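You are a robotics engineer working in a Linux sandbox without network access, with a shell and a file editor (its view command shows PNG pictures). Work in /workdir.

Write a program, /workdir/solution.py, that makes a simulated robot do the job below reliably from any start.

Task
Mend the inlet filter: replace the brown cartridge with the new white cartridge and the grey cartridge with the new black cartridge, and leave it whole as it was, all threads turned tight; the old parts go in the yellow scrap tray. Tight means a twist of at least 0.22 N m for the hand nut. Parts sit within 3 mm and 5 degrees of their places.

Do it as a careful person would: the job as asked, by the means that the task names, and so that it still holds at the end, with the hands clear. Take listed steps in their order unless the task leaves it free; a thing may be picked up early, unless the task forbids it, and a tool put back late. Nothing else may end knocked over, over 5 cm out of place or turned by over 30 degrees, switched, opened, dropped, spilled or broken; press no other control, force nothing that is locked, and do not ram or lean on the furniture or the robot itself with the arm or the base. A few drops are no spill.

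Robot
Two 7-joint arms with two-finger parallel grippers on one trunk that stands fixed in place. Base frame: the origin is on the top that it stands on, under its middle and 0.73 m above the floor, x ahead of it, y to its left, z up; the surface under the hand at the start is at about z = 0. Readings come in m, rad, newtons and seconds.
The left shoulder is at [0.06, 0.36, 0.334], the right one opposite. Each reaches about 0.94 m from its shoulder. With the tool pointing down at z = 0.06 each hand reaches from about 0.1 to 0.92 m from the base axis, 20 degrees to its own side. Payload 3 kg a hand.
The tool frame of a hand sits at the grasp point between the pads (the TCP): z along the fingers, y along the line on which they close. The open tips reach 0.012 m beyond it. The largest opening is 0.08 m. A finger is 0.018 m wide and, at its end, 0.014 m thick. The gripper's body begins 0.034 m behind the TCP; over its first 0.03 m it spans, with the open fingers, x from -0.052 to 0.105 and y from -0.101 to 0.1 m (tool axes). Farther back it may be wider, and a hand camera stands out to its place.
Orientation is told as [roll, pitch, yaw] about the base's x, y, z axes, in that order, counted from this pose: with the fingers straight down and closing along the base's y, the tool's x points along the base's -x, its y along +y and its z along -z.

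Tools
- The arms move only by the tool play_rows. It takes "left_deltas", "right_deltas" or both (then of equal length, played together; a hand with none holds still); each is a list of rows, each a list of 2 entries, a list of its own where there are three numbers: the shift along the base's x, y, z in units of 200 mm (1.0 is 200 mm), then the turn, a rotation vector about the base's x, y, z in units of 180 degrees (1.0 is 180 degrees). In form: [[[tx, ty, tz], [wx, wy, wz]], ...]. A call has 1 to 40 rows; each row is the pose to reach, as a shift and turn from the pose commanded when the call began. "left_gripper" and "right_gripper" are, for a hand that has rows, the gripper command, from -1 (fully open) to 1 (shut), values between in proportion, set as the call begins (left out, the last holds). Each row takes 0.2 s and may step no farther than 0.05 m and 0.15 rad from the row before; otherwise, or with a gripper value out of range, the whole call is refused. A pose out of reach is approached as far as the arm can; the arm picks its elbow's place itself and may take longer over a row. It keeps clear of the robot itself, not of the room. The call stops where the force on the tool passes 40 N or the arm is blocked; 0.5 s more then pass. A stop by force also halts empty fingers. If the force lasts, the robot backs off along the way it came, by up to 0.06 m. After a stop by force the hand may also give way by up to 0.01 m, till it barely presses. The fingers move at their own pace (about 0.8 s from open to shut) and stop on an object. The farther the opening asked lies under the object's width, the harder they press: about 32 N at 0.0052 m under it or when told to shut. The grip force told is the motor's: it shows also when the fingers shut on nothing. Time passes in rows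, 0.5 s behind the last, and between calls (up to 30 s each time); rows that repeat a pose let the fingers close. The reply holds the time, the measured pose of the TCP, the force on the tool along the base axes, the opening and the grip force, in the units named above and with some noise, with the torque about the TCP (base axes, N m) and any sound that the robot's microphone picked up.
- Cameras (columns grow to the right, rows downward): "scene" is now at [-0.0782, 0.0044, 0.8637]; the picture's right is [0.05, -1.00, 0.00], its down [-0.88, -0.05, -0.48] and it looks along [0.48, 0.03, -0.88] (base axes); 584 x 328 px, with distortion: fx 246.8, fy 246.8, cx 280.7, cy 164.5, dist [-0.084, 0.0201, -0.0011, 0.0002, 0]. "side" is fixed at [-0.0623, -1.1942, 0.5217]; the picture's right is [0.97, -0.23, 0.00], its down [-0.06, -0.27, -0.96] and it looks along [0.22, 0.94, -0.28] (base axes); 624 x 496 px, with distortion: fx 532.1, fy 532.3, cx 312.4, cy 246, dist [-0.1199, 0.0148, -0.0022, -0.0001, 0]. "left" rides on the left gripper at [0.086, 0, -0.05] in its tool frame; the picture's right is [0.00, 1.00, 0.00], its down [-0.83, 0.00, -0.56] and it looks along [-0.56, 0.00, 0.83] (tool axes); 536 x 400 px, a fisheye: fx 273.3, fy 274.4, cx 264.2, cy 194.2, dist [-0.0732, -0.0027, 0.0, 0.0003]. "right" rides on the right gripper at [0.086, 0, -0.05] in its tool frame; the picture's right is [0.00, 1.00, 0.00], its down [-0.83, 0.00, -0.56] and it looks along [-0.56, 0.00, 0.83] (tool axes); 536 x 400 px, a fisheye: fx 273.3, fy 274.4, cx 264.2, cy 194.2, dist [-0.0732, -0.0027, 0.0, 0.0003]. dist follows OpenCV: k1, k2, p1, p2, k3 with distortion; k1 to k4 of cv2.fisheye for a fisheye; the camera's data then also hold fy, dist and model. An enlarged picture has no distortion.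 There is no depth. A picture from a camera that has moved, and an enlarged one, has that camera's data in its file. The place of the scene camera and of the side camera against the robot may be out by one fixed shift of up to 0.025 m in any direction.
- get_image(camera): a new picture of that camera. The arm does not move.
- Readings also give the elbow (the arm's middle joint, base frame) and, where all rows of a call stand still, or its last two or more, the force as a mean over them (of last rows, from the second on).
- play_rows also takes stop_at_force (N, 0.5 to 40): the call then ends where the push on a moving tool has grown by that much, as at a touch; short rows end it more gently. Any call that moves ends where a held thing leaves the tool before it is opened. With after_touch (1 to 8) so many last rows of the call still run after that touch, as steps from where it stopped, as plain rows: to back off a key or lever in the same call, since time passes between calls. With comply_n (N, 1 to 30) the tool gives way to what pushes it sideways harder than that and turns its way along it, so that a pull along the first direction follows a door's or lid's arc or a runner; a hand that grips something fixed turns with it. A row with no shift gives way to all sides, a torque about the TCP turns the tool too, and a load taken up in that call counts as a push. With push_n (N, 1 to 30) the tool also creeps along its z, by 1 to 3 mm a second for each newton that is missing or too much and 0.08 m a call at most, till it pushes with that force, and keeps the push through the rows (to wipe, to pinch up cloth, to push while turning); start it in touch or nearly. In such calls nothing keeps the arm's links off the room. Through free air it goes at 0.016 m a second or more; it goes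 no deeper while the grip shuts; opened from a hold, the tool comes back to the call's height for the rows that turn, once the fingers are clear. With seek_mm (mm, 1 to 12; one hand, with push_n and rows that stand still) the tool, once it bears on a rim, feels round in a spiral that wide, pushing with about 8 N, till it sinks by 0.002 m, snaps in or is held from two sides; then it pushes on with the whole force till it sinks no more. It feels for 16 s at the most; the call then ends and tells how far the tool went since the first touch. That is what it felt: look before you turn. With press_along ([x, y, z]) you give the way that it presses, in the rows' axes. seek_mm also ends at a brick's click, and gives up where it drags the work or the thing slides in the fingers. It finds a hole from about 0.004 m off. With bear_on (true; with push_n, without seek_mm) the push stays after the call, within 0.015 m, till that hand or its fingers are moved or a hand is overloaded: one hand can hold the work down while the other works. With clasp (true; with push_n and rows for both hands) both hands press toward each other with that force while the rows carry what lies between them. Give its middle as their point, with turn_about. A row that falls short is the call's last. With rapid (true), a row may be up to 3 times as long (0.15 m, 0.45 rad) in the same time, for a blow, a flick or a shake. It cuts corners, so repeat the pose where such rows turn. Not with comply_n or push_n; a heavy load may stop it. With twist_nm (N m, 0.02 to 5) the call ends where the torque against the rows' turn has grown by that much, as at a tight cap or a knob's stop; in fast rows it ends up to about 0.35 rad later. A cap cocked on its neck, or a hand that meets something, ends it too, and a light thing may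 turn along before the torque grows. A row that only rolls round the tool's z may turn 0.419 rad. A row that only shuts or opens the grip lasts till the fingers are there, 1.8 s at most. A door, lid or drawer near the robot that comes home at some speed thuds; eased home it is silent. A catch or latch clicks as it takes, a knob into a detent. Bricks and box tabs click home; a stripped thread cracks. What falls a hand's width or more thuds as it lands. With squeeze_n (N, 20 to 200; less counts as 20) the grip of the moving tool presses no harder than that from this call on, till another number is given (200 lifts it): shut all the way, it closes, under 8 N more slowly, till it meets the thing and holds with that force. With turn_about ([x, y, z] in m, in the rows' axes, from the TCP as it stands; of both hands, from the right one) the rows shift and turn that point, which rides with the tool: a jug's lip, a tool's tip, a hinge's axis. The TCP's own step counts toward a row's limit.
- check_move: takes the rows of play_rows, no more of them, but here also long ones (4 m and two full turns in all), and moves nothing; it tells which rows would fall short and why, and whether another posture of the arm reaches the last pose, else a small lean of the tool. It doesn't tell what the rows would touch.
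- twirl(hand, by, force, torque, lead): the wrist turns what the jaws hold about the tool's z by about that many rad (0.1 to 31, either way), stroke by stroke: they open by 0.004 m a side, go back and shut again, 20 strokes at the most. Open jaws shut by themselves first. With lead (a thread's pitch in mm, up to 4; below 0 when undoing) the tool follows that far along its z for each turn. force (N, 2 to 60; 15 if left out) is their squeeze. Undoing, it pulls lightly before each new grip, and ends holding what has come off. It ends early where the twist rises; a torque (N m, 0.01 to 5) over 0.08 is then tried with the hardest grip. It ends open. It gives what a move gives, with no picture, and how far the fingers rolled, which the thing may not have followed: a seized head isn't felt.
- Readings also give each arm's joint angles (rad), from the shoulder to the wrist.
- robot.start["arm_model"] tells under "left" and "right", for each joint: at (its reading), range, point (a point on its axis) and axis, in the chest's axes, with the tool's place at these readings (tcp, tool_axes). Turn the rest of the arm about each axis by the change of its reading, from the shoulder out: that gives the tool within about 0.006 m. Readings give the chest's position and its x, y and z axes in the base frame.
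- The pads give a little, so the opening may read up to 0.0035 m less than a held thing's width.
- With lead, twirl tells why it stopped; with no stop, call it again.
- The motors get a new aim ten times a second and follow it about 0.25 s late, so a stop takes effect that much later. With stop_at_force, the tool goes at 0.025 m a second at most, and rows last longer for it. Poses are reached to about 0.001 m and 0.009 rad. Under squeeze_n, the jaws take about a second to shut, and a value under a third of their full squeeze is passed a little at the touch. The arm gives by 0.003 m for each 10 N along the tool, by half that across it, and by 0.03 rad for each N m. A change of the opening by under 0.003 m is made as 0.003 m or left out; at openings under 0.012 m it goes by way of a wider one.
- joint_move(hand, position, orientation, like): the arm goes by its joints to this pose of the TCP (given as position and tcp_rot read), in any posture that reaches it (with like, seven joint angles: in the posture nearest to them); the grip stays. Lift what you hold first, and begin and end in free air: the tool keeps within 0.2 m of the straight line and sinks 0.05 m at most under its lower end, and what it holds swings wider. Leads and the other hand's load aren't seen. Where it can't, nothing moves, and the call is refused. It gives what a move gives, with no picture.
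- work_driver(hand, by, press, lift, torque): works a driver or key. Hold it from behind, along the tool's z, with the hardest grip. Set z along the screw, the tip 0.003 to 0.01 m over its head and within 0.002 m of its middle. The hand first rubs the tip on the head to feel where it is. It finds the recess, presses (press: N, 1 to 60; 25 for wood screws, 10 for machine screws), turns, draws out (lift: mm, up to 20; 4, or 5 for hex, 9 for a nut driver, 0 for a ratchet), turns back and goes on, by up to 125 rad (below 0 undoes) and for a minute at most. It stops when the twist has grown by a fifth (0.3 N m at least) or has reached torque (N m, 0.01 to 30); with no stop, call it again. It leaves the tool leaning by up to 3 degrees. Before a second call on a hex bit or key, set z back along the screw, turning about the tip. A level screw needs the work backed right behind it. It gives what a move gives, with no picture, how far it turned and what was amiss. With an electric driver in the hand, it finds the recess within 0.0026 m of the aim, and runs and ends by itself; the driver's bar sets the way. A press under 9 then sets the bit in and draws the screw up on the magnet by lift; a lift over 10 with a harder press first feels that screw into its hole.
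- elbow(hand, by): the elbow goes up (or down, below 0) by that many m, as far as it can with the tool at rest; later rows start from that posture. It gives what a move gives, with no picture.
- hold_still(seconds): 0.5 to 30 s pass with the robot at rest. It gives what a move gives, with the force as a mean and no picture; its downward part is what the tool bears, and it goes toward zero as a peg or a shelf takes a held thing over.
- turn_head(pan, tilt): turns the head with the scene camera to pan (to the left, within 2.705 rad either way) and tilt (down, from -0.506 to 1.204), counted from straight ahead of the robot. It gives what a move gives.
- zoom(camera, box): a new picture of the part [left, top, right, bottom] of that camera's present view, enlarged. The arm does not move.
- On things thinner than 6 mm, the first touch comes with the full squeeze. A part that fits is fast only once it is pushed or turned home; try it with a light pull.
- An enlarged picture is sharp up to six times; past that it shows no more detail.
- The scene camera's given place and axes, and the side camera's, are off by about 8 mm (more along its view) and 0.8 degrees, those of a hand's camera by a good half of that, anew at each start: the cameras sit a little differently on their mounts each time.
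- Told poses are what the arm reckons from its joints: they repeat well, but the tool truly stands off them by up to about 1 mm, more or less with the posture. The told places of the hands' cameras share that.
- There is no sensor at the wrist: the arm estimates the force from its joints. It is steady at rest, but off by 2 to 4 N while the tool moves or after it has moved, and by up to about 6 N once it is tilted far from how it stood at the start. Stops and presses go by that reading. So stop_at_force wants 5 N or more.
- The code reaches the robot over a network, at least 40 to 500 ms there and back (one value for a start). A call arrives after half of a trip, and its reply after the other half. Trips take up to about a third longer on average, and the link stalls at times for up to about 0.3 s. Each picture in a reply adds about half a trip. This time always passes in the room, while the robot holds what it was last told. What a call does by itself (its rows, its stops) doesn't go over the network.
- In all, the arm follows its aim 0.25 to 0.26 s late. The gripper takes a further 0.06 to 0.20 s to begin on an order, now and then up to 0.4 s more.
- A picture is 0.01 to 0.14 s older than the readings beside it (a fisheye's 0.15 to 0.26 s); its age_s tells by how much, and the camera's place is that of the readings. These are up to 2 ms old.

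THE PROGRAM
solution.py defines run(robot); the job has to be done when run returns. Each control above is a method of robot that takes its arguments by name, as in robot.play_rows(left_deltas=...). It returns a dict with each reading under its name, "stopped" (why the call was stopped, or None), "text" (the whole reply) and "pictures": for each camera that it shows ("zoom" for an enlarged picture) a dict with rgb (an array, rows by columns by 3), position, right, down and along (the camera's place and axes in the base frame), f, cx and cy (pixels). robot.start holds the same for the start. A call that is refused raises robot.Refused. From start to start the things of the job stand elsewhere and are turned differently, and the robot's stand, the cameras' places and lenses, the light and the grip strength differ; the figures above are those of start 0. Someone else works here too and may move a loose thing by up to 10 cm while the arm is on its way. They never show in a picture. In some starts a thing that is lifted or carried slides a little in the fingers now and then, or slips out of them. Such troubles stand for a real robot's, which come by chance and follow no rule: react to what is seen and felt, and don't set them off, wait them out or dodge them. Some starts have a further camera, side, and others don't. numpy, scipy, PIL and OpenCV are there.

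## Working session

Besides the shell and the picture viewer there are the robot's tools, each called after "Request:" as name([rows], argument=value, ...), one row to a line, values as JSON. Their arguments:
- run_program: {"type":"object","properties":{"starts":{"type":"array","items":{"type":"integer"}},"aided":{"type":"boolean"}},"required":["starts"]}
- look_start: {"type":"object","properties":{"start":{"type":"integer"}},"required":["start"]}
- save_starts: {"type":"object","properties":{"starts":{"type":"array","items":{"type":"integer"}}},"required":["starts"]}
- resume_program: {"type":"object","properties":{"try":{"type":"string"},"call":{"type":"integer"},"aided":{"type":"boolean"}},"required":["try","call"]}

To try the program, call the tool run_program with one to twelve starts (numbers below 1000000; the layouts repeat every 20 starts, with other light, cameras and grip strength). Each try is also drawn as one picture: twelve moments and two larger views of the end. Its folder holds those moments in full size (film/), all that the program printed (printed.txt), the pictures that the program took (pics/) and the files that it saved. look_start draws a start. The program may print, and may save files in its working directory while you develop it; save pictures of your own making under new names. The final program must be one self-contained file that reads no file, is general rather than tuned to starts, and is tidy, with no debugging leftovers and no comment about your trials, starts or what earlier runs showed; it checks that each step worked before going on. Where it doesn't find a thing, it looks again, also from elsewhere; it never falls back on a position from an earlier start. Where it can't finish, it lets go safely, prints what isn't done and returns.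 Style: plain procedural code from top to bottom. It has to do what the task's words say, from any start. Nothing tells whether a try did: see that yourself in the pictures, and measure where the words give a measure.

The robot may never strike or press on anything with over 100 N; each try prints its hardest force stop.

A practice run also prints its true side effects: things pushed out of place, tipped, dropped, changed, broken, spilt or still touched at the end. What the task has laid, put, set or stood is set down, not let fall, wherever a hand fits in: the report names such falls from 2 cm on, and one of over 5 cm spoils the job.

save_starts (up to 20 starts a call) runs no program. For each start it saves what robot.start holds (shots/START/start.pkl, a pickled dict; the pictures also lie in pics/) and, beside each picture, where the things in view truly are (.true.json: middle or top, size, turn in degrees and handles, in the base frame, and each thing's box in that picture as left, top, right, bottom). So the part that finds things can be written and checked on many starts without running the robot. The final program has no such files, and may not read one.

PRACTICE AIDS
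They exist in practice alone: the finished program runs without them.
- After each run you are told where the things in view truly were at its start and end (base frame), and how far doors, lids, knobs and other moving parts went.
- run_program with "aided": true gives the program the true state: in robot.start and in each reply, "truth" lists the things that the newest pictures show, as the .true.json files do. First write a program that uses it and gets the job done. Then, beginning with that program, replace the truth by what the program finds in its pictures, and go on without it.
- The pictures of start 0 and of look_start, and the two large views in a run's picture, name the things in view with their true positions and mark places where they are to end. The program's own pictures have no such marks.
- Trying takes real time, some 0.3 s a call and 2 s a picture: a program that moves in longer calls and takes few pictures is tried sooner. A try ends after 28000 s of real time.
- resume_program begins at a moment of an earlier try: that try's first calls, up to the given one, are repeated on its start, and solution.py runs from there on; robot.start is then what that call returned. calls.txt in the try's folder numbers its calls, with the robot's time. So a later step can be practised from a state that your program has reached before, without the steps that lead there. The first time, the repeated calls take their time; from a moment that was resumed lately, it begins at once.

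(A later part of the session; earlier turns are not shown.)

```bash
    return np.vstack([points, pose[0] + foot @ tool_axes(180, job.grip_lean) @ tool_axes(pose[1], pose[2]).T])


def route(job, goal):
    """Up, across as low as is safe, and down to the goal."""
    posts = obstacles(job)
    for z in np.arange(max(job.pose[0][2], goal[0][2]), 0.45, 0.015):
        start, end = raised_to(job.pose, z), raised_to(goal, z)
        way = between(start, end, np.linspace(0, 1, 2 * len(eased(start, end))))
        gaps = [clearance(job, carried_points(job, pose), posts) for pose in (way[0], way[-1])]
        needed = min(0.012, max(0.004, min(gaps) - 0.002))
        if all(clearance(job, carried_points(job, pose), posts) > needed for pose in way):
            break
    return [start, end, goal]


def reachable(job, goals):
    poses, start = [], job.pose
    for goal in goals:
        poses += between(start, goal, np.arange(1, 7) / 6)
        start = goal
    targets = [(pose[0], tool_axes(pose[1], pose[2])) for pose in poses]
    return "fall short" not in job.robot.check_move(left_deltas=rows_from(job.aim, targets))["text"]


def travel(job, goal):
    legs, last = [], job.pose
    for leg in route(job, goal):
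        if leg is goal or np.linalg.norm(leg[0] - last[0]) > 0.002 or leg[1:] != last[1:]:
            legs.append(leg)
            last = leg
    move(job, *legs)


def first_reachable(job, ranked, hover):
    """The best of the ranked poses that the arm can get to by way of a point above it."""
    for _, pose in ranked[:8]:
        if reachable(job, route(job, shifted(pose, hover * UP)) + [pose]):
            return pose
    return None


def set_opening(job, opening):
    job.opening = opening
    job.now = job.robot.play_rows(left_deltas=[[[0, 0, 0], [0, 0, 0]]] * 2, left_gripper=float(1 - opening / 0.04))


def still_held(job):
    return job.now["left_grip_width"] > job.opening - 0.006


def grip(job, name, depth):
    width = 2 * PARTS[name].radius
    job.now = job.robot.play_rows(left_deltas=[[[0, 0, 0], [0, 0, 0]]] * 4, left_gripper=1.0, squeeze_n=35)
    job.opening = job.now["left_grip_width"]
    if abs(job.opening - width) > 0.004:
        raise Slipped("the fingers did not close on it")
    job.held, job.depth, job.grip_lean = name, depth, job.pose[2]


def release(job, room=0.016):
    job.held = None
    set_opening(job, min(0.08, job.opening + room))


# ---------------------------------------------------------------- seeing

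def mounted(picture, mount):
    """A picture with the camera's place corrected by the shift and turn of its mount."""
    axes = np.array([picture["right"], picture["down"], picture["along"]], float).T
    return dict(picture, at=np.array(picture["position"], float) + axes @ mount[:3],
                axes=axes @ Rotation.from_rotvec(mount[3:]).as_matrix())


def to_pixels(view, points):
    local = (points - view["at"]) @ view["axes"]
    off = np.hypot(local[..., 0], local[..., 1]) + 1e-12
    angle = np.arctan2(off, local[..., 2])
    scale = angle * (1 + sum(k * angle ** (2 * i + 2) for i, k in enumerate(view["dist"]))) / off
    return np.stack([view["cx"] + view["f"] * scale * local[..., 0], view["cy"] + view["fy"] * scale * local[..., 1]], -1)


def sample(view, points, layer="rgb"):
    pixels = to_pixels(view, points).astype(np.float32)
    return cv2.remap(view[layer].astype(np.float32), pixels[..., 0], pixels[..., 1], cv2.INTER_LINEAR)


def paint(mask, view, points, value):
    hull = cv2.convexHull(np.round(to_pixels(view, points) * 16).astype(np.int32))
    cv2.fillConvexPoly(mask, hull, value, shift=4)


def look(job):
    """A picture from the left hand, with a mask of what the hand itself leaves free."""
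    view = mounted(job.robot.get_image(camera="left")["pictures"]["left"], job.mount)
    rows, columns = np.indices(view["rgb"].shape[:2])
    free = (np.hypot(columns - view["cx"], rows - view["cy"]) < 0.93 * view["f"]).astype(np.uint8)
    point, axes = measured(job)
    for side in (1, -1):
        paint(free, view, point + finger_points(job.now["left_grip_width"], side) @ axes.T, 0)
    for y in np.arange(-0.11, 0.11, 0.02):
        paint(free, view, point + slab((-0.03, 0.024), (y, y + 0.02), -0.036) @ axes.T, 0)
        paint(free, view, point + outline([(0.024, y, -0.036), (0.024, y + 0.02, -0.036), (0.03, y + 0.02, -0.09), (0.03, y, -0.09)]) @ axes.T, 0)
    view["free"] = cv2.erode(free, np.ones((7, 7), np.uint8))
    if job.board is not None:
        board = job.board
        spots = np.array([outline(rectangle(board.centre, board.angle, board.size * share), 0.01)[::1] for share in (0.9,)])
        spots = np.concatenate([board.centre + (spots - board.centre) * share for share in (1, 0.8, 0.6, 0.4)])
        seen = sample(view, spots)[sample(view, spots, "free") > 0.99]
        if len(seen) > 20:
            job.grey = np.median(seen, axis=0)
    view["grey"] = job.grey
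    return view


def tints(view, colours):
    """Brightness, red/green and blue/green against the board's grey, as logarithms."""
    logs = np.log((colours + 4) / (view["grey"] + 4))
    return np.stack([logs.mean(-1), logs[..., 0] - logs[..., 1], logs[..., 2] - logs[..., 1]], -1)


def matches(view, colours, ranges):
    values = tints(view, colours)
    return np.all((values > ranges[:, 0]) & (values < ranges[:, 1]), axis=-1)


def grid(centre, half_x, half_y, cell):
    x, y = np.meshgrid(np.arange(-half_x, half_x, cell), np.arange(-half_y, half_y, cell), indexing="ij")
    return centre + np.stack([x, y, 0 * x], -1)


def blobs(mask):
    """The connected patches of a mask, the largest first."""
    count, labels, stats, _ = cv2.connectedComponentsWithStats(cv2.morphologyEx(mask.astype(np.uint8), cv2.MORPH_OPEN, np.ones((3, 3))))
    return [labels == 1 + k for k in np.argsort(-stats[1:count, cv2.CC_STAT_AREA])[:8]]


def box_round(points):
    """Middle, angle of the short side and (short, long) size of the smallest box round level points."""
    (x, y), (a, b), angle = cv2.minAreaRect((points[:, :2] * 1000).astype(np.float32))
    angle += 0 if a < b else 90
    return np.array([x / 1000, y / 1000, points[0, 2]]), (angle + 90) % 180 - 90, np.array(sorted([a, b])) / 1000


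def fit_rim(view, centre, radius, reach=0.005, grow=0.0015):
    """Fit a level circle to the edges near the given one: centre, radius, share that fits, edge points."""
    centre = np.array(centre, float)
    spokes = circle(np.zeros(3), 1.0, 120)
    terms, each = np.c_[spokes[:, :2], np.ones(120)], np.arange(120)
    pixel = np.linalg.norm(centre - view["at"]) / view["f"]
    step = pixel / 3
    for reach, grow in ((reach, grow), (2 * pixel, min(grow, pixel))):
        half = int((1.5 * reach + grow) / step) + 12
        strip = sample(view, centre + (radius + step * np.arange(-half, half + 1))[None, :, None] * spokes[:, None, :])
        edge = np.linalg.norm(gaussian_filter1d(strip, 2.0, axis=1, order=1), axis=2)
        shifts, growths = (np.linspace(-span, span, 2 * int(span / pixel + 1.5) + 1) for span in (reach, grow))
        tries = np.stack(np.meshgrid(shifts, shifts, growths), -1).reshape(-1, 3)
        index = np.round(tries @ terms.T / step).astype(int) + half
        best = np.argmax(np.sqrt(edge)[each, index].sum(1))
        window = index[best][:, None] + np.arange(-5, 6)
        peak = window[each, np.take_along_axis(edge, window, 1).argmax(1)]
        low, mid, high = (edge[each, peak + k] for k in (-1, 0, 1))
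        found = (peak - half + np.clip(0.5 * (high - low) / np.maximum(2 * mid - low - high, 1e-6), -1, 1)) * step
        change = tries[best]
        for _ in range(8):
            weight = 1 / np.sqrt(1 + ((found - terms @ change) / (0.4 * pixel)) ** 2)
            change = np.linalg.lstsq(terms * weight[:, None], found * weight, rcond=None)[0]
        good = np.abs(found - terms @ change) < 0.7 * pixel
        points = centre + (radius + found)[:, None] * spokes
        centre[:2] += change[:2]
        radius += change[2]
    return centre, radius, good.mean(), points[good]


def colour_share(view, name, top):
    """How much of the part's top face, taken to be at this place, has the part's colour."""
    rings = np.array([circle(top, PARTS[name].radius * share) for share in (0.5, 0.65, 0.8)])
    return matches(view, sample(view, rings), PARTS[name].colour).mean()


def spot_part(view, name, near, half_x, half_y, allowed=None):
    """Search a level patch for the part's round top face. Gives its place and a score from 0 to 1."""
    part, cell = PARTS[name], 0.001
    points = grid(near, half_x + 0.03, half_y + 0.03, cell)
    colours, free = sample(view, points), sample(view, points, "free") > 0.99
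    smooth = cv2.GaussianBlur(np.log(colours + 10), (0, 0), max(1.0, 0.8 * (view["at"][2] - near[2]) / view["f"] / cell))
    slope = np.gradient(smooth, axis=0) + 1j * np.gradient(smooth, axis=1)
    power = (np.abs(slope) ** 2).sum(-1)
    lines = (slope ** 2).sum(-1) / (power + 4 * np.median(power[free]) + 1e-9) * free if free.any() else 0 * power
    x, y = np.mgrid[-30:31, -30:31] * cell
    distance, doubled = np.hypot(x, y), 2 * np.arctan2(y, x)

    def mean_over(values, kernel, weights=1.0):
        return cv2.filter2D(values.astype(np.float32), -1, (kernel * weights / kernel.sum()).astype(np.float32), borderType=cv2.BORDER_CONSTANT)

    def roundness(radius):
        ring = np.exp(-((distance - radius) / cell) ** 2)
        return mean_over(lines.real, ring, np.cos(doubled)) + mean_over(lines.imag, ring, np.sin(doubled))

    inner = {NUT: part.radius, SLEEVE: part.radius - 0.003}.get(name, 0.0065)
    face = (distance > 0.45 * part.radius) & (distance < 0.85 * part.radius)
    score = (0.7 * roundness(part.radius) + 0.3 * roundness(inner)) * mean_over(matches(view, colours, part.colour) & free, face)
    score *= (np.abs(points[..., 0] - near[0]) < half_x) & (np.abs(points[..., 1] - near[1]) < half_y)
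    if allowed is not None:
        score *= allowed(points)
    best = np.unravel_index(np.argmax(score), score.shape)
    return points[best], score[best]


def red_patch(view, near, half):
    """The middle of the nut's outline at about the height of near, or None."""
    points = grid(near, half, half, 0.0005 if half < 0.1 else 0.001)
    red = matches(view, sample(view, points), PARTS[NUT].colour) & (sample(view, points, "free") > 0.99)
    for patch in blobs(red):
        centre, _, size = box_round(points[patch])
        if 0.026 < size[0] and size[1] < 0.052:
            return points[patch].mean(0)
    return None


def measure_top(view, name, near, half=0.02):
    """The middle of a part's top face, seen from about straight above; None if it is not there."""
    part = PARTS[name]
    if name == NUT:
        top = red_patch(view, near - 0.002 * UP, half + 0.025)
        return None if top is None else at_height(top, near[2])
    top, score = spot_part(view, name, near, half, half)
    if score < 0.25:
        return None
    top, radius, share, _ = fit_rim(view, top, part.radius, 0.002)
    return top if share > 0.5 and abs(radius - part.radius) < 0.0013 else None


def camera_over(point, z, heading, lean=LEAN):
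    """The pose, at a height, that has the camera straight above a point."""
    return (at_height(point - tool_axes(heading, lean) @ CAMERA_IN_TOOL, z), heading, lean)


def find_board(view):
    """The grey board under the filter: middle, angle and size."""
    points = grid(np.array([0.33, 0.0, BOARD_TOP]), 0.35, 0.6, 0.002)
    colours = cv2.GaussianBlur(sample(view, points), (0, 0), 1.0)
    patches = blobs(matches(view, colours, BOARD_COLOUR) & (sample(view, points, "free") > 0.99))
    if not patches:
        return None
    centre, angle, size = box_round(points[patches[0]])
    return SimpleNamespace(centre=centre, angle=angle, size=size) if 0.2 < size[0] < 0.4 and size[1] > 0.5 else None


def find_leaflet(view, board):
    """How far behind the board's middle the leaflet's foot is, and its right and left ends."""
    ahead, aside = np.arange(board.size[0] / 2, board.size[0] / 2 + 0.1, 0.002), np.arange(-0.45, 0.45, 0.005)
    points = (at_height(board.centre, 0.003) + ahead[:, None, None] * direction(board.angle)
              + aside[None, :, None] * direction(board.angle + 90))
    paper = matches(view, sample(view, points), PAPER_COLOUR) & (sample(view, points, "free") > 0.99)
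    wide = paper.sum(1) > 20
    if not wide.any():
        return board.size[0] / 2 + 0.01, -0.45, 0.45
    first = np.argmax(wide)
    ends = aside[paper[first + 8:first + 25].sum(0) > 4] if paper[first + 8:first + 25].any() else aside
    middle = (ends.min() + ends.max()) / 2
    half = max(0.22, 0.43 - np.ptp(ends) / 2, np.ptp(ends) / 2)
    return ahead[first] - 0.004, middle - half, middle + half


def find_tray(view, near, half, blocked=None):
    """Fit the tray's outline to the yellow in the picture; None if it does not fit."""
    free = view["free"].copy()
    for points in blocked or ():
        paint(free, view, points, 0)
    yellow = matches(view, cv2.GaussianBlur(view["rgb"].astype(np.float32), (0, 0), 0.8), TRAY_COLOUR) & (free > 0)
    points = grid(at_height(near, TRAY_RIM), half, half, 0.002)
    worth = np.where(yellow, 1.0, -0.7) * free

    def covered(guess):
        mask = np.zeros(free.shape, np.uint8)
        centre = at_height(guess, TRAY_RIM)
        paint(mask, view, np.vstack([outline(rectangle(centre, guess[2] * 500, TRAY_SIZE)),
                                     outline(rectangle(at_height(centre, BOARD_TOP), guess[2] * 500, TRAY_SIZE - 0.006))]), 1)
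        return mask > 0

    best = None
    for patch in blobs(sample(dict(view, yellow=yellow), points, "yellow") > 0.5)[:3]:
        centre, angle, _ = box_round(points[patch])
        for turn in (90, 0):
            guess = np.r_[centre[:2], (angle + turn) / 500]
            fit = minimize(lambda guess: -worth[covered(guess)].sum(), guess, method="Nelder-Mead",
                           options={"initial_simplex": guess + np.vstack([np.zeros(3), 0.012 * np.eye(3)]), "xatol": 3e-4, "fatol": 5})
            inside = covered(fit.x)
            around = (cv2.dilate(inside.astype(np.uint8), np.ones((15, 15))) > 0) & ~inside & (free > 0)
            merit = yellow[inside].sum() / max(free[inside].sum(), 1) - 2 * yellow[around].sum() / max(around.sum(), 1)
            if free[inside].mean() > 0.4 and merit > 0.72 and (best is None or merit > best[0]):
                best = (merit, SimpleNamespace(centre=at_height(fit.x, TRAY_FLOOR), angle=fit.x[2] * 500))
    return best and best[1]


# ---------------------------------------------------------------- finding things

SURVEY_POINTS = [(0.36, 0.05), (0.36, 0.2), (0.36, -0.12), (0.28, 0.0), (0.44, 0.05)]


def survey(job, number=0):
    """A picture of the whole board from high up."""
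    x, y = SURVEY_POINTS[number % len(SURVEY_POINTS)]
    travel(job, (np.array([x, y, 0.36]), 180 if y < 0.1 else 160, 28))
    set_opening(job, 0.08)
    return look(job)


def open_ground(job, points):
    """Where a loose part can lie: clear of the leaflet, the robot and the filter's nest."""
    ground = gap_to_leaflet(job, points * [1, 1, 0]) > 0.008
    for x, y, radius, _ in ROBOT_POSTS + [(*job.rod[:2], 0.045, 0)]:
        ground &= np.hypot(points[..., 0] - x, points[..., 1] - y) > radius + 0.01
    return ground


def spot_loose(job, view, name):
    near = at_height(job.board.centre, BOARD_TOP + PARTS[name].height)
    top, score = spot_part(view, name, near, 0.3, 0.5, lambda points: open_ground(job, points))
    print("   spot", name, np.round(top, 3), round(float(score), 2))
    return top if score > 0.25 else None


def find_bench(job):
    """Find the filter, the board, the leaflet, the tray and the new cartridges."""
    for number in range(len(SURVEY_POINTS)):
        view = survey(job, number)
        if job.board is None:
            middle = grid(np.array([0.3, 0.0, BOARD_TOP]), 0.1, 0.25, 0.01)
            job.grey = view["grey"] = np.median(sample(view, middle).reshape(-1, 3), axis=0)
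            board = find_board(view)
            if board is None:
                continue
            job.leaflet, job.board = find_leaflet(view, board), board
        if job.rod is None:
            nut = red_patch(view, at_height(job.board.centre, PARTS[NUT].seat - 0.006), 0.1)
            if nut is None:
                continue
            job.rod = at_height(nut, ROD_TOP)
        job.tray = job.tray or find_tray(view, job.board.centre, 0.45)
        for name in (WHITE, BLACK):
            top = job.loose[name] if name in job.loose else spot_loose(job, view, name)
            if top is not None:
                job.loose[name] = top
        if job.tray and len(job.loose) == 2:
            return
    raise Stuck("the filter, the tray and the new cartridges were not all found")


def calibrate(job):
    """Find how the camera sits on the hand from views of the lid's rim, and with it the rod's place."""
    rim_z, views = PARTS[LID].seat - 0.001, []

    def misses(guess):
        out = [guess[:3] / 0.006, guess[3:6] / 0.006, [(guess[8] - PARTS[LID].radius + 0.0001) / 0.0002]]
        for picture, rays in views:
            view = mounted(picture, guess[:6])
            ways = rays @ view["axes"].T
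            points = view["at"] + ways * (rim_z - view["at"][2]) / ways[:, 2:]
            out.append((np.linalg.norm(points[:, :2] - guess[6:8], axis=1) - guess[8]) / 0.0003 / np.sqrt(len(rays) / 2))
        return np.concatenate(out)

    for count, (heading, lean, z) in enumerate([(170, 50, 0.3), (190, 50, 0.21), (140, 50, 0.21), (100, 35, 0.27), (60, 50, 0.21),
                                                (90, 50, 0.21), (120, 50, 0.25), (160, 35, 0.24), (100, 50, 0.3)]):
        travel(job, camera_over(job.rod, z, heading, lean))
        view = look(job)
        nut = red_patch(view, at_height(job.rod, PARTS[NUT].seat - 0.002), 0.06)
        if nut is None:
            continue
        guess = view["at"] + (nut - view["at"]) * (rim_z - view["at"][2]) / (nut[2] - view["at"][2])
        _, _, share, points = fit_rim(view, guess, PARTS[LID].radius, 0.003, 0.002)
        if share > 0.6:
            views.append((view, (points - view["at"]) @ view["axes"]))
            fit = least_squares(misses, np.r_[job.mount, job.rod[:2], PARTS[LID].radius], x_scale=1e-3).x
            job.mount, job.rod = fit[:6], at_height(fit[6:8], ROD_TOP)
        if len(views) >= 6:
            print("   calibrated", np.round(fit * 1000, 2))
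            return
    raise Stuck("the filter's lid could not be measured")


def locate(job, name):
    """Bring the note of a loose part's place up to date, from a look straight down on it."""
    for number in range(len(SURVEY_POINTS) + 1):
        if name in job.loose:
            for _ in range(3):
                near = job.loose[name]
                travel(job, viewpoint(job, near))
                view = look(job)
                top = measure_top(view, name, near, 0.012)
                if top is not None:
                    job.loose[name] = top
                    return top
                top, score = spot_part(view, name, near, 0.12, 0.12, lambda points: open_ground(job, points))
                print("   moved?", name, np.round(top, 3), round(float(score), 2))
                if score < 0.25:
                    break
                job.loose[name] = top
        top = spot_loose(job, survey(job, number), name)
        if top is None:
            job.loose.pop(name, None)
        else:
            job.loose[name] = top
    raise Stuck("the %s was not found" % name)


def viewpoint(job, top):
    """A pose with the camera straight above a point, as low as there is room."""
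    posts = obstacles(job)
    for z in np.arange(top[2] + 0.045, 0.33, 0.03):
        for heading in sorted(range(0, 280, 20), key=lambda h: abs(h - (job.pose[1] + bearing(top)) / 2)):
            pose = camera_over(top, z, heading)
            if within_reach(pose) and clearance(job, column_points(pose, 0.08), posts) > 0.015:
                return pose
    raise Stuck("a part lies out of reach")


def look_at_rod(job, name):
    """Look down the rod: note where it is, and tell whether this part is the top one, on its seat."""
    part = PARTS[name]
    travel(job, camera_over(job.rod, 0.2 if name == NUT else 0.175, job.rod_heading))
    view = look(job)
    if name == NUT:
        top = measure_top(view, NUT, at_height(job.rod, part.seat), 0.01)
        if top is not None:
            job.rod = at_height(top, ROD_TOP)
        return top is not None
    tip, radius, share, _ = fit_rim(view, job.rod - 0.001 * UP, 0.005, 0.003, 0.0004)
    if share > 0.6:
        job.rod = at_height(tip, ROD_TOP)
    top, rim, fits, _ = fit_rim(view, at_height(job.rod, part.seat), part.radius, 0.002, 0.0008)
    print("   rod", name, np.round(tip * 1000, 1), round(radius * 1000, 2), round(share, 2), "top", np.round((top - tip)[:2] * 1000, 1), round(rim * 1000, 2), round(fits, 2), round(colour_share(view, name, top), 2))
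    return fits > 0.45 and abs(rim - part.radius) < 0.0009 and (name == SLEEVE or colour_share(view, name, top) > 0.6)


def in_hand(job):
    """Where the held part's top face is, from the grasp point, with the tool leaning as at the grip."""
    part, point = PARTS[job.held], measured(job)[0]
    view = look(job)
    top, radius, share, _ = fit_rim(view, point + job.depth * UP, part.radius, 0.004, 0.002)
    offset = view["at"] + (top - view["at"]) * part.radius / radius - point
    print("   in hand", job.held, np.round(offset @ Rotation.from_euler("z", job.pose[1], degrees=True).as_matrix() * 1000, 2), round(share, 2), job.now["left_grip_width"], job.now["left_grip_force"])
    return offset


# ---------------------------------------------------------------- the steps

def stow_right_arm(job):
    start = measured(job, "right")
    for goal in (at_height(start[0], 0.45), np.array([0.45, -0.58, 0.45])):
        count = int(np.linalg.norm(goal - start[0]) / 0.035) + 1
        targets = [(start[0] + (goal - start[0]) * k / count, start[1]) for k in range(1, count + 1)]
        job.now = job.robot.play_rows(right_deltas=rows_from(start, targets))
        start = measured(job, "right")
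    if start[0][1] > -0.5:
        raise Stuck("the right arm could not be moved aside")


def lean_for(name):
    return 0 if name == NUT else LEAN


def grip_point(name, top):
    return top - PARTS[name].depth * UP


def wide_for(name):
    return 2 * PARTS[name].radius + 0.016


def choose_rod_heading(job):
    point = at_height(job.rod, PARTS[WHITE].seat)
    posts = obstacles(job, without=job.stack)
    posts = posts[np.hypot(*(posts[:, :2] - job.rod[:2]).T) > 0.001]
    ranked = ranked_poses(job, point, [LEAN], 0.07, posts, 0.03)
    ranked.sort(key=lambda entry: -entry[0] + 1e-4 * abs(entry[1][1] - 100))
    if not ranked:
        raise Stuck("there is no room for the hand at the filter")
    job.rod_heading = ranked[0][1][1]


def free_spot(job, name, leans, also_leaning=False):
    """A pose to set a part down on the board, out of the way of the work still to come."""
    part, board = PARTS[name], job.board
    posts = obstacles(job, without=[name])
    reserved = [column_points((at_height(job.rod, PARTS[WHITE].seat), job.rod_heading, LEAN), 0.07)]
    for other in (WHITE, BLACK):
        if other != name and other in job.loose:
            ranked = ranked_poses(job, grip_point(other, job.loose[other]), [LEAN], wide_for(other), obstacles(job, without=[other] + job.stack))
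            ranked = ranked or ranked_poses(job, grip_point(other, job.loose[other]), [0], wide_for(other), obstacles(job, without=[other] + job.stack))
            reserved += [column_points(ranked[0][1], wide_for(other))] if ranked else []
    reserved = np.vstack(reserved)
    tops = [at_height(board.centre + ahead * direction(board.angle) + aside * direction(board.angle + 90), BOARD_TOP + part.height)
            for ahead in np.arange(-board.size[0] / 2 + 0.04, board.size[0] / 2 - 0.04, 0.025)
            for aside in np.arange(-board.size[1] / 2 + 0.045, board.size[1] / 2 - 0.04, 0.025)]
    found = []
    for top in sorted(tops, key=lambda top: np.linalg.norm((top - job.rod)[:2]) + 0.7 * (top - board.centre) @ direction(board.angle)):
        room = gap_to_posts(at_height(top, BOARD_TOP)[None], posts) - part.radius
        to_tray = np.abs((top - job.tray.centre)[:2] @ np.array([direction(job.tray.angle), direction(job.tray.angle + 90)])[:, :2].T)
        margin = 0.07 if name == SLEEVE else 0.02
        if room < 0.022 or np.all(to_tray < TRAY_SIZE / 2 + part.radius + margin):
            continue
        if gap_to_posts(reserved, np.array([(*top[:2], part.radius, top[2])])) < 0.015:
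            continue
        if name == SLEEVE and np.linalg.norm((top - job.rod)[:2]) < 0.17:
            continue
        if also_leaning and not [1 for merit, _ in ranked_poses(job, grip_point(name, top), [LEAN], wide_for(name), posts) if merit > 0.01]:
            continue
        found += ranked_poses(job, top - job.depth * UP, leans, wide_for(name), posts)[:1]
        if sum(merit > 0.014 for merit, _ in found) >= 2:
            break
    pose = first_reachable(job, sorted(found, key=lambda entry: -min(entry[0], 0.014)), 0.04)
    if pose is None:
        raise Stuck("there is no free place on the board for the %s" % name)
    return pose


def set_down(job, also_leaning=False):
    """Set the held part on a free place of the board and see that it stays there."""
    name = job.held
    pose = free_spot(job, name, [job.grip_lean], also_leaning)
    print("   park", name, np.round(pose[0], 3), pose[1:])
    travel(job, shifted(pose, 0.025 * UP))
    if job.grip_lean:
        in_hand(job)
    left = feel_to(job, pose[0][2] + 0.0005)
    if left > 0.012:
        feel_to(job, pose[0][2] + 0.04, 20)
        raise Slipped("something is in the way on the board")
    job.loose[name] = at_height(pose[0], BOARD_TOP + PARTS[name].height)
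    release(job)
    move(job, shifted(pose, 0.045 * UP))


def pick_up(job, name):
    """Take a loose part; one that the leaning hand cannot get at is first moved with the upright hand."""
    for _ in range(4):
        set_opening(job, 0.08)
        top = locate(job, name)
        posts = obstacles(job, without=[name])
        pose = first_reachable(job, ranked_poses(job, grip_point(name, top), [lean_for(name)], wide_for(name), posts), 0.04)
        direct = pose is not None
        if not direct:
            leans = [LEAN, 35, 20] if name == NUT else [0, 15, 30]
            pose = first_reachable(job, ranked_poses(job, grip_point(name, top), leans, wide_for(name), posts), 0.04)
        if pose is None:
            raise Stuck("there is no room for the hand at the %s" % name)
        print("   pick", name, np.round(pose[0], 4), pose[1:])
        travel(job, shifted(pose, 0.04 * UP))
        set_opening(job, wide_for(name))
        view = look(job)
        if pose[2] == LEAN and name != NUT:
            again = measure_top(view, name, top, 0.006)
            if again is None:
                continue
            job.loose[name] = again
            pose = (grip_point(name, again), pose[1], pose[2])
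            move(job, shifted(pose, 0.03 * UP))
        elif colour_share(view, name, top) < 0.6:
            continue
        if feel_to(job, pose[0][2], 10) > 0.002:
            raise Slipped("the hand met something on its way down")
        grip(job, name, top[2] - measured(job)[0][2])
        del job.loose[name]
        if pose[2] == LEAN:
            in_hand(job)
        move(job, shifted(pose, 0.03 * UP))
        if direct:
            return
        set_down(job, also_leaning=name != NUT)
    raise Slipped("it keeps moving")


def take_off(job, name):
    """Lift the top part off the rod."""
    part = PARTS[name]
    set_opening(job, wide_for(name))
    if not look_at_rod(job, name):
        raise Slipped("it is not on its seat")
    pose = (grip_point(name, at_height(job.rod, part.seat)), job.rod_heading, LEAN)
    move(job, raised_to(pose, job.pose[0][2]))
    if feel_to(job, pose[0][2], 10) > 0.002:
        raise Slipped("the hand met something on its way down")
    grip(job, name, part.seat - measured(job)[0][2])
    job.stack.remove(name)
    if name not in (BROWN, WHITE):
        in_hand(job)
    if feel_to(job, ROD_TOP + part.height - job.depth + 0.012, 15) > 0.004:
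        raise Slipped("it did not come off the rod")
    in_hand(job)


def put_on(job, name):
    """Thread the held part on the rod and lower it to its seat."""
    part = PARTS[name]
    above = (at_height(job.rod, ROD_TOP + part.height - job.depth + 0.012), job.rod_heading, LEAN)
    travel(job, above)
    offset = in_hand(job)
    for _ in range(3):
        move(job, (at_height(job.rod - offset, above[0][2] - 0.005), job.rod_heading, LEAN))
        left = feel_to(job, part.seat - job.depth + 0.0005)
        print("   left", round(left * 1000, 1), job.now["left_force"])
        if left < 0.003:
            break
        feel_to(job, above[0][2], 20)
        offset = in_hand(job)
    else:
        raise Slipped("it does not go on the rod")
    release(job)
    job.stack.append(name)
    move(job, raised_to(job.pose, 0.175))
    if not look_at_rod(job, name):
        raise Slipped("it is not on its seat")


def scrap(job, name):
    """Lay the held part in the tray, beside what is there."""
    part = PARTS[name]
    posts = obstacles(job)
    ranked = []
    for side in (1, -1):
        top = job.tray.centre + side * 0.034 * direction(job.tray.angle)
        if any(np.linalg.norm((other - top)[:2]) < 2 * part.radius + 0.004 for other in job.loose.values()):
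            continue
        for lean in (42, 36, 30):
            tilt = np.radians(LEAN - lean)
            z = TRAY_FLOOR + (part.height - job.depth) * np.cos(tilt) + part.radius * np.sin(tilt) + 0.001
            ranked += [(merit - 2e-4 * (LEAN - lean), pose) for merit, pose in ranked_poses(job, at_height(top, z), [lean], 2 * part.radius + 0.007, posts)]
    pose = first_reachable(job, sorted(ranked, key=lambda entry: -entry[0]), 0.04)
    if pose is None:
        raise Stuck("there is no room for the hand at the tray")
    print("   scrap", name, np.round(pose[0], 3), pose[1:], job.tray)
    travel(job, shifted(pose, 0.04 * UP))
    view = look(job)
    if feel_to(job, pose[0][2], 10) > 0.012:
        raise Slipped("something is in the way at the tray")
    release(job, 0.008)
    job.loose[name] = at_height(pose[0], TRAY_FLOOR + part.height)
    move(job, shifted(pose, 0.06 * UP))
    look(job)


def nut_pose(job, z):
    return (at_height(job.rod, z), 10 * round(bearing(job.rod) / 10), 0)


def twirl(job, **options):
    take_reading(job, job.robot.twirl(hand="left", **options))
    x = job.aim[1][:, 0]
    job.pose = (job.pose[0], job.pose[1] + (np.degrees(np.arctan2(x[1], x[0])) - job.pose[1] + 180) % 360 - 180, 0)
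    job.opening = job.now["left_grip_width"]
    print("   twirl", job.now["stopped"], job.now.get("fingers rolled"), np.round(job.pose[0] * 1000, 1), job.pose[1:], job.opening, job.now["left_force"], job.now["left_wrist_torque"])
    return job.now["stopped"] or ""


def undo_nut(job):
    part = PARTS[NUT]
    set_opening(job, wide_for(NUT))
    pose = nut_pose(job, part.seat - part.depth)
    travel(job, shifted(pose, 0.03 * UP))
    if feel_to(job, pose[0][2], 10) > 0.002:
        raise Slipped("the hand met something on its way down")
    for _ in range(5):
        if "come off" in twirl(job, by=-31, lead=-PITCH_MM, force=25, torque=1.0):
            break
    else:
        raise Stuck("the nut does not come off")
    job.held, job.depth, job.grip_lean = NUT, part.depth, 0
    job.stack.remove(NUT)
    move(job, shifted(job.pose, 0.02 * UP))


def do_up_nut(job):
    part = PARTS[NUT]
    pose = nut_pose(job, ROD_TOP + part.height - job.depth + 0.004)
    travel(job, shifted(pose, 0.01 * UP))
    look(job)
    move(job, pose)
    for _ in range(4):
        play(job, between(job.pose, shifted(job.pose, -0.004 * UP), np.arange(1, 6) / 5), stop_at_force=6)
        print("   nut down", np.round(measured(job)[0] * 1000, 1), round((measured(job)[0][2] + job.depth - part.height) * 1000, 1), job.now["left_force"], job.now["stopped"])
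        if job.now["stopped"]:
            break
    job.held = None
    for _ in range(4):
        if twirl(job, by=31, lead=PITCH_MM, force=25, torque=NUT_TORQUE):
            break
    print(job.now["text"])
    job.stack.append(NUT)
    move(job, shifted(job.pose, 0.04 * UP))


def recover(job, name):
    """After a mishap: empty the hand safely, get it clear and see whether the part is on the rod."""
    if job.held and still_held(job):
        set_down(job)
    job.held = None
    set_opening(job, wide_for(name))
    move(job, raised_to(job.pose, max(job.pose[0][2], 0.2)))
    on_rod = look_at_rod(job, name)
    if on_rod and name not in job.stack:
        job.stack.append(name)
    if not on_rod and name in job.stack:
        job.stack.remove(name)


def transfer(job, name, goal):
    """Bring one part to its goal (the board, the tray or the rod), trying again after a mishap."""
    for _ in range(6):
        try:
            if name in job.stack:
                if goal == "rod":
                    return
                undo_nut(job) if name == NUT else take_off(job, name)
            else:
                pick_up(job, name)
            if goal == "board":
                set_down(job)
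            elif goal == "tray":
                scrap(job, name)
            else:
                do_up_nut(job) if name == NUT else put_on(job, name)
            return
        except Slipped as mishap:
            print("The %s: %s. Trying again." % (name, mishap))
            recover(job, name)
    raise Stuck("the %s could not be brought to the %s" % (name, goal))


def run(robot):
    job = SimpleNamespace(robot=robot, now=robot.start, mount=np.zeros(6), grey=None, board=None, leaflet=None, rod=None,
                          tray=None, loose={}, stack=[BROWN, GREY, STRAINER, ORANGE, SLEEVE, LID, NUT],
                          held=None, opening=0.08, depth=0.0, grip_lean=0, rod_heading=100)
    job.aim = measured(job)
    job.pose = (job.aim[0], 180 + np.degrees(job.now["left_tcp_rot"][2]), 0)
    steps = ([(name, "board") for name in (NUT, LID, SLEEVE, ORANGE, STRAINER)] + [(GREY, "tray"), (BROWN, "tray")]
             + [(name, "rod") for name in (WHITE, BLACK, STRAINER, ORANGE, SLEEVE, LID, NUT)])
    try:
        stow_right_arm(job)
        find_bench(job)
        print("   bench", job.board, job.leaflet, job.rod, job.tray)
        calibrate(job)
        choose_rod_heading(job)
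        print("   heading", job.rod_heading)
        while steps:
            print("STEP", *steps[0], job.now["time"])
            transfer(job, *steps[0])
            steps.pop(0)
        survey(job)
        print("The filter is mended.")
    except (Stuck, Slipped, robot.Refused) as trouble:
        print("Stopped: %s. Not done: %s." % (trouble, "; ".join("%s to the %s" % step for step in steps)))
EOF
cat > dev/wrap.py <<'EOF'


# ---- development wrapper: logs calls and the truth
import pickle as _pk, sys as _sys, time as _tm, builtins as _b, traceback as _tb
_LOG=open('log.txt','w')
def print(*a,**k):
    _b.print(*a,file=_LOG,flush=True)
    if a and isinstance(a[0],str) and a[0].startswith(('The ','Stopped')): _b.print(*a)
class _Spy:
    def __init__(s,r): s.r=r; s.start=r.start; s.Refused=r.Refused; s.n=0; s.T={}; s.job=None
    def __getattr__(s,name):
        def f(**k):
            fr=_sys._getframe(1); names=[]; g=fr
            while g and len(names)<5: names.append(g.f_code.co_name); g=g.f_back
            s.job=job=fr.f_locals.get('job',s.job)
            out=getattr(s.r,name)(**k); s.n+=1
            if out.get('stopped') and name!='twirl': print('      #%d stop in %s: %s'%(s.n,'<'.join(names),out['stopped'][:110]),out.get('left_position'),out.get('left_force'),out.get('left_grip_width'))
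            if name=='check_move' and 'short' in out['text']: print('      #%d'%s.n,out['text'][:200])
            snd=[l for l in out['text'].split('\n') if 'sound' in l or 'hear' in l]
            if snd: print('      #%d'%s.n,snd)
            if name in('get_image','zoom'):
                st={a:b for a,b in vars(job).items() if a not in('robot',)}; st['now']={a:b for a,b in st['now'].items() if a not in('pictures','truth')}
                _pk.dump(dict(state=st,by=names,truth=out.get('truth')),open('s%03d.pkl'%s.n,'wb'))
                print('      #%d picture by %s'%(s.n,names[1]))
                for t in out.get('truth') or []:
                    if t['name'] in PARTS or t['name'] in('yellow scrap tray','filter head','filter leaflet'):
                        c=np.array(t['centre']); o=s.T.get(t['name']); v=np.r_[c*1000,t.get('tilt',0)]
                        if t['name']==job.held:
                            p=np.array(job.now['left_position'])
                            print('        true held',np.round(((c-p)*1000)@Rotation.from_euler('z',job.pose[1],degrees=True).as_matrix(),1),'tilt',t.get('tilt'))
                        elif o is not None and np.abs(o-v).max()>1.5: print('        true',t['name'],v.round(),'was',o.round())
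                        s.T[t['name']]=v
            return out
        return f
_run=run
def run(robot):
    t=_tm.process_time()
    try: _run(_Spy(robot))
    except Exception:
        print(_tb.format_exc()); raise
    print('cpu',_tm.process_time()-t)
EOF
cat > mk.sh <<'EOF'
cd /workdir; cat core.py dev/wrap.py > solution.py; python3 -m py_compile solution.py
EOF
sh mk.sh
cat > dev/t4.py <<'EOF'
import sys,pickle,json,glob,time; sys.path.insert(0,'.')
from core import *
import core
np.set_printoptions(precision=3,suppress=True,linewidth=170)
for d in sorted(glob.glob('runs/007_start*')):
    T=json.load(open(d+'/T.json')); F=np.array(T['clear sleeve']['centre'])*[1,1,0]
    c,S=pickle.load(open(f'{d}/s0.pkl','rb'))
    robot=SimpleNamespace(get_image=lambda camera:{'pictures':{'left':c}})
    job=SimpleNamespace(robot=robot,now=S,mount=np.zeros(6),grey=None,board=None,leaflet=None,rod=None,tray=None,loose={},stack=[],held=None,opening=0.08)
    core.survey=lambda job,n=0: look(job)
    t=time.time()
    try: find_bench(job)
    except Stuck as e: print(e)
    print(d[9:],'board',job.board.centre-F,round(job.board.angle,1),job.board.size,'leaf',np.array(job.leaflet),'true',round(T['filter leaflet']['centre'][0]-T['filter leaflet']['size'][1]/2-F[0],3),round(T['filter leaflet']['centre'][1]-F[1],3),'rod',(job.rod-F)[:2],'tray',job.tray and ((job.tray.centre-F)[:2],round(job.tray.angle)),[(job.loose[n]-T[n]['centre'])[:2] for n in job.loose],round(time.time()-t,1))
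v=look(job); cv2.imwrite('v/a.png',(v['rgb']*(0.5+0.5*v['free'][...,None]))[:,:,::-1])
EOF
python3 dev/t4.py
```

```text
   spot white cartridge [0.312 0.147 0.034] 0.98
   spot black cartridge [0.434 0.289 0.034] 0.82
start1 board [0.001 0.001 0.012] 0.0 [0.27  0.696] leaf [ 0.165 -0.245  0.375] true 0.171 0.002 rod [-0. -0.] tray (array([ 0.068, -0.217]), 90) [array([-0.   , -0.003]), array([-0.003, -0.005])] 1.0
   spot white cartridge [0.43  0.212 0.034] 0.98
   spot black cartridge [0.349 0.266 0.034] 0.76
start13 board [-0.     0.001  0.012] -0.4 [0.272 0.709] leaf [ 0.136 -0.23   0.275] true 0.169 -0.008 rod [0.001 0.001] tray (array([ 0.068, -0.22 ]), 90) [array([ 0.001, -0.   ]), array([0.002, 0.001])] 0.9
   spot white cartridge [0.388 0.243 0.034] 0.97
   spot black cartridge [0.463 0.206 0.034] 0.88
start16 board [ 0.014 -0.009  0.012] 0.0 [0.308 0.728] leaf [ 0.166 -0.225  0.245] true 0.176 0.02 rod [ 0.002 -0.013] tray (array([ 0.074, -0.237]), 90) [array([ 0.001, -0.002]), array([ 0.004, -0.002])] 0.9
   spot white cartridge [0.278 0.061 0.034] 0.97
   spot black cartridge [0.385 0.045 0.034] 0.85
start17 board [-0.012 -0.004  0.012] 0.0 [0.272 0.714] leaf [ 0.136 -0.155  0.395] true 0.169 0.015 rod [-0.01  -0.003] tray (array([ 0.058, -0.225]), 90) [array([-0.011, -0.003]), array([-0.011, -0.003])] 0.8
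   spot white cartridge [0.25  0.198 0.034] 0.97
   spot black cartridge [0.276 0.088 0.034] 0.86
start18 board [-0.004  0.004  0.012] -0.5 [0.274 0.711] leaf [ 0.135 -0.45   0.205] true 0.16 -0.007 rod [-0.004 -0.   ] tray (array([ 0.066, -0.221]), 89) [array([-0.003,  0.001]), array([-0.003,  0.   ])] 0.9
   spot white cartridge [0.408 0.273 0.034] 0.98
   spot black cartridge [0.311 0.285 0.034] 0.8
start2 board [-0.001 -0.001  0.012] -0.9 [0.285 0.716] leaf [ 0.171 -0.205  0.245] true 0.176 0.019 rod [-0.003 -0.001] tray (array([ 0.067, -0.223]), 90) [array([-0.002, -0.001]), array([-0.002,  0.   ])] 0.9
   spot white cartridge [0.348 0.229 0.034] 0.97
   spot black cartridge [0.389 0.035 0.034] 0.81
start3 board [-0.     0.002  0.012] -0.3 [0.28 0.72] leaf [ 0.138 -0.255  0.335] true 0.176 -0.035 rod [-0. -0.] tray (array([ 0.071, -0.223]), 90) [array([0.001, 0.003]), array([0.003, 0.001])] 0.9
   spot white cartridge [0.386 0.257 0.034] 0.98
   spot black cartridge [0.278 0.087 0.034] 0.82
start5 board [0.002 0.009 0.012] -0.5 [0.27  0.702] leaf [ 0.133 -0.45   0.16 ] true 0.169 -0.047 rod [0.003 0.007] tray (array([ 0.07 , -0.212]), 90) [array([0.003, 0.002]), array([0.003, 0.006])] 0.9
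   spot white cartridge [0.404 0.068 0.034] 0.98
   spot black cartridge [0.34  0.289 0.034] 0.79
start6 board [-0.    -0.002  0.012] 0.0 [0.268 0.698] leaf [ 0.134 -0.23   0.29 ] true 0.178 -0.002 rod [-0. -0.] tray (array([ 0.068, -0.22 ]), 89) [array([-0.002, -0.002]), array([-0.001, -0.006])] 0.8
   spot white cartridge [0.345 0.29  0.034] 0.97
   spot black cartridge [ 0.364 -0.006  0.034] 0.82
start9 board [-0.006  0.     0.012] -0.9 [0.278 0.718] leaf [ 0.171 -0.22   0.225] true 0.174 0.0 rod [-0.006 -0.   ] tray (array([ 0.061, -0.224]), 89) [array([-0.002,  0.001]), array([-0.004, -0.002])] 0.9[ WARN:0@9.253] global loadsave.cpp:1063 imwrite_ Unsupported depth image for selected encoder is fallbacked to CV_8U.
```

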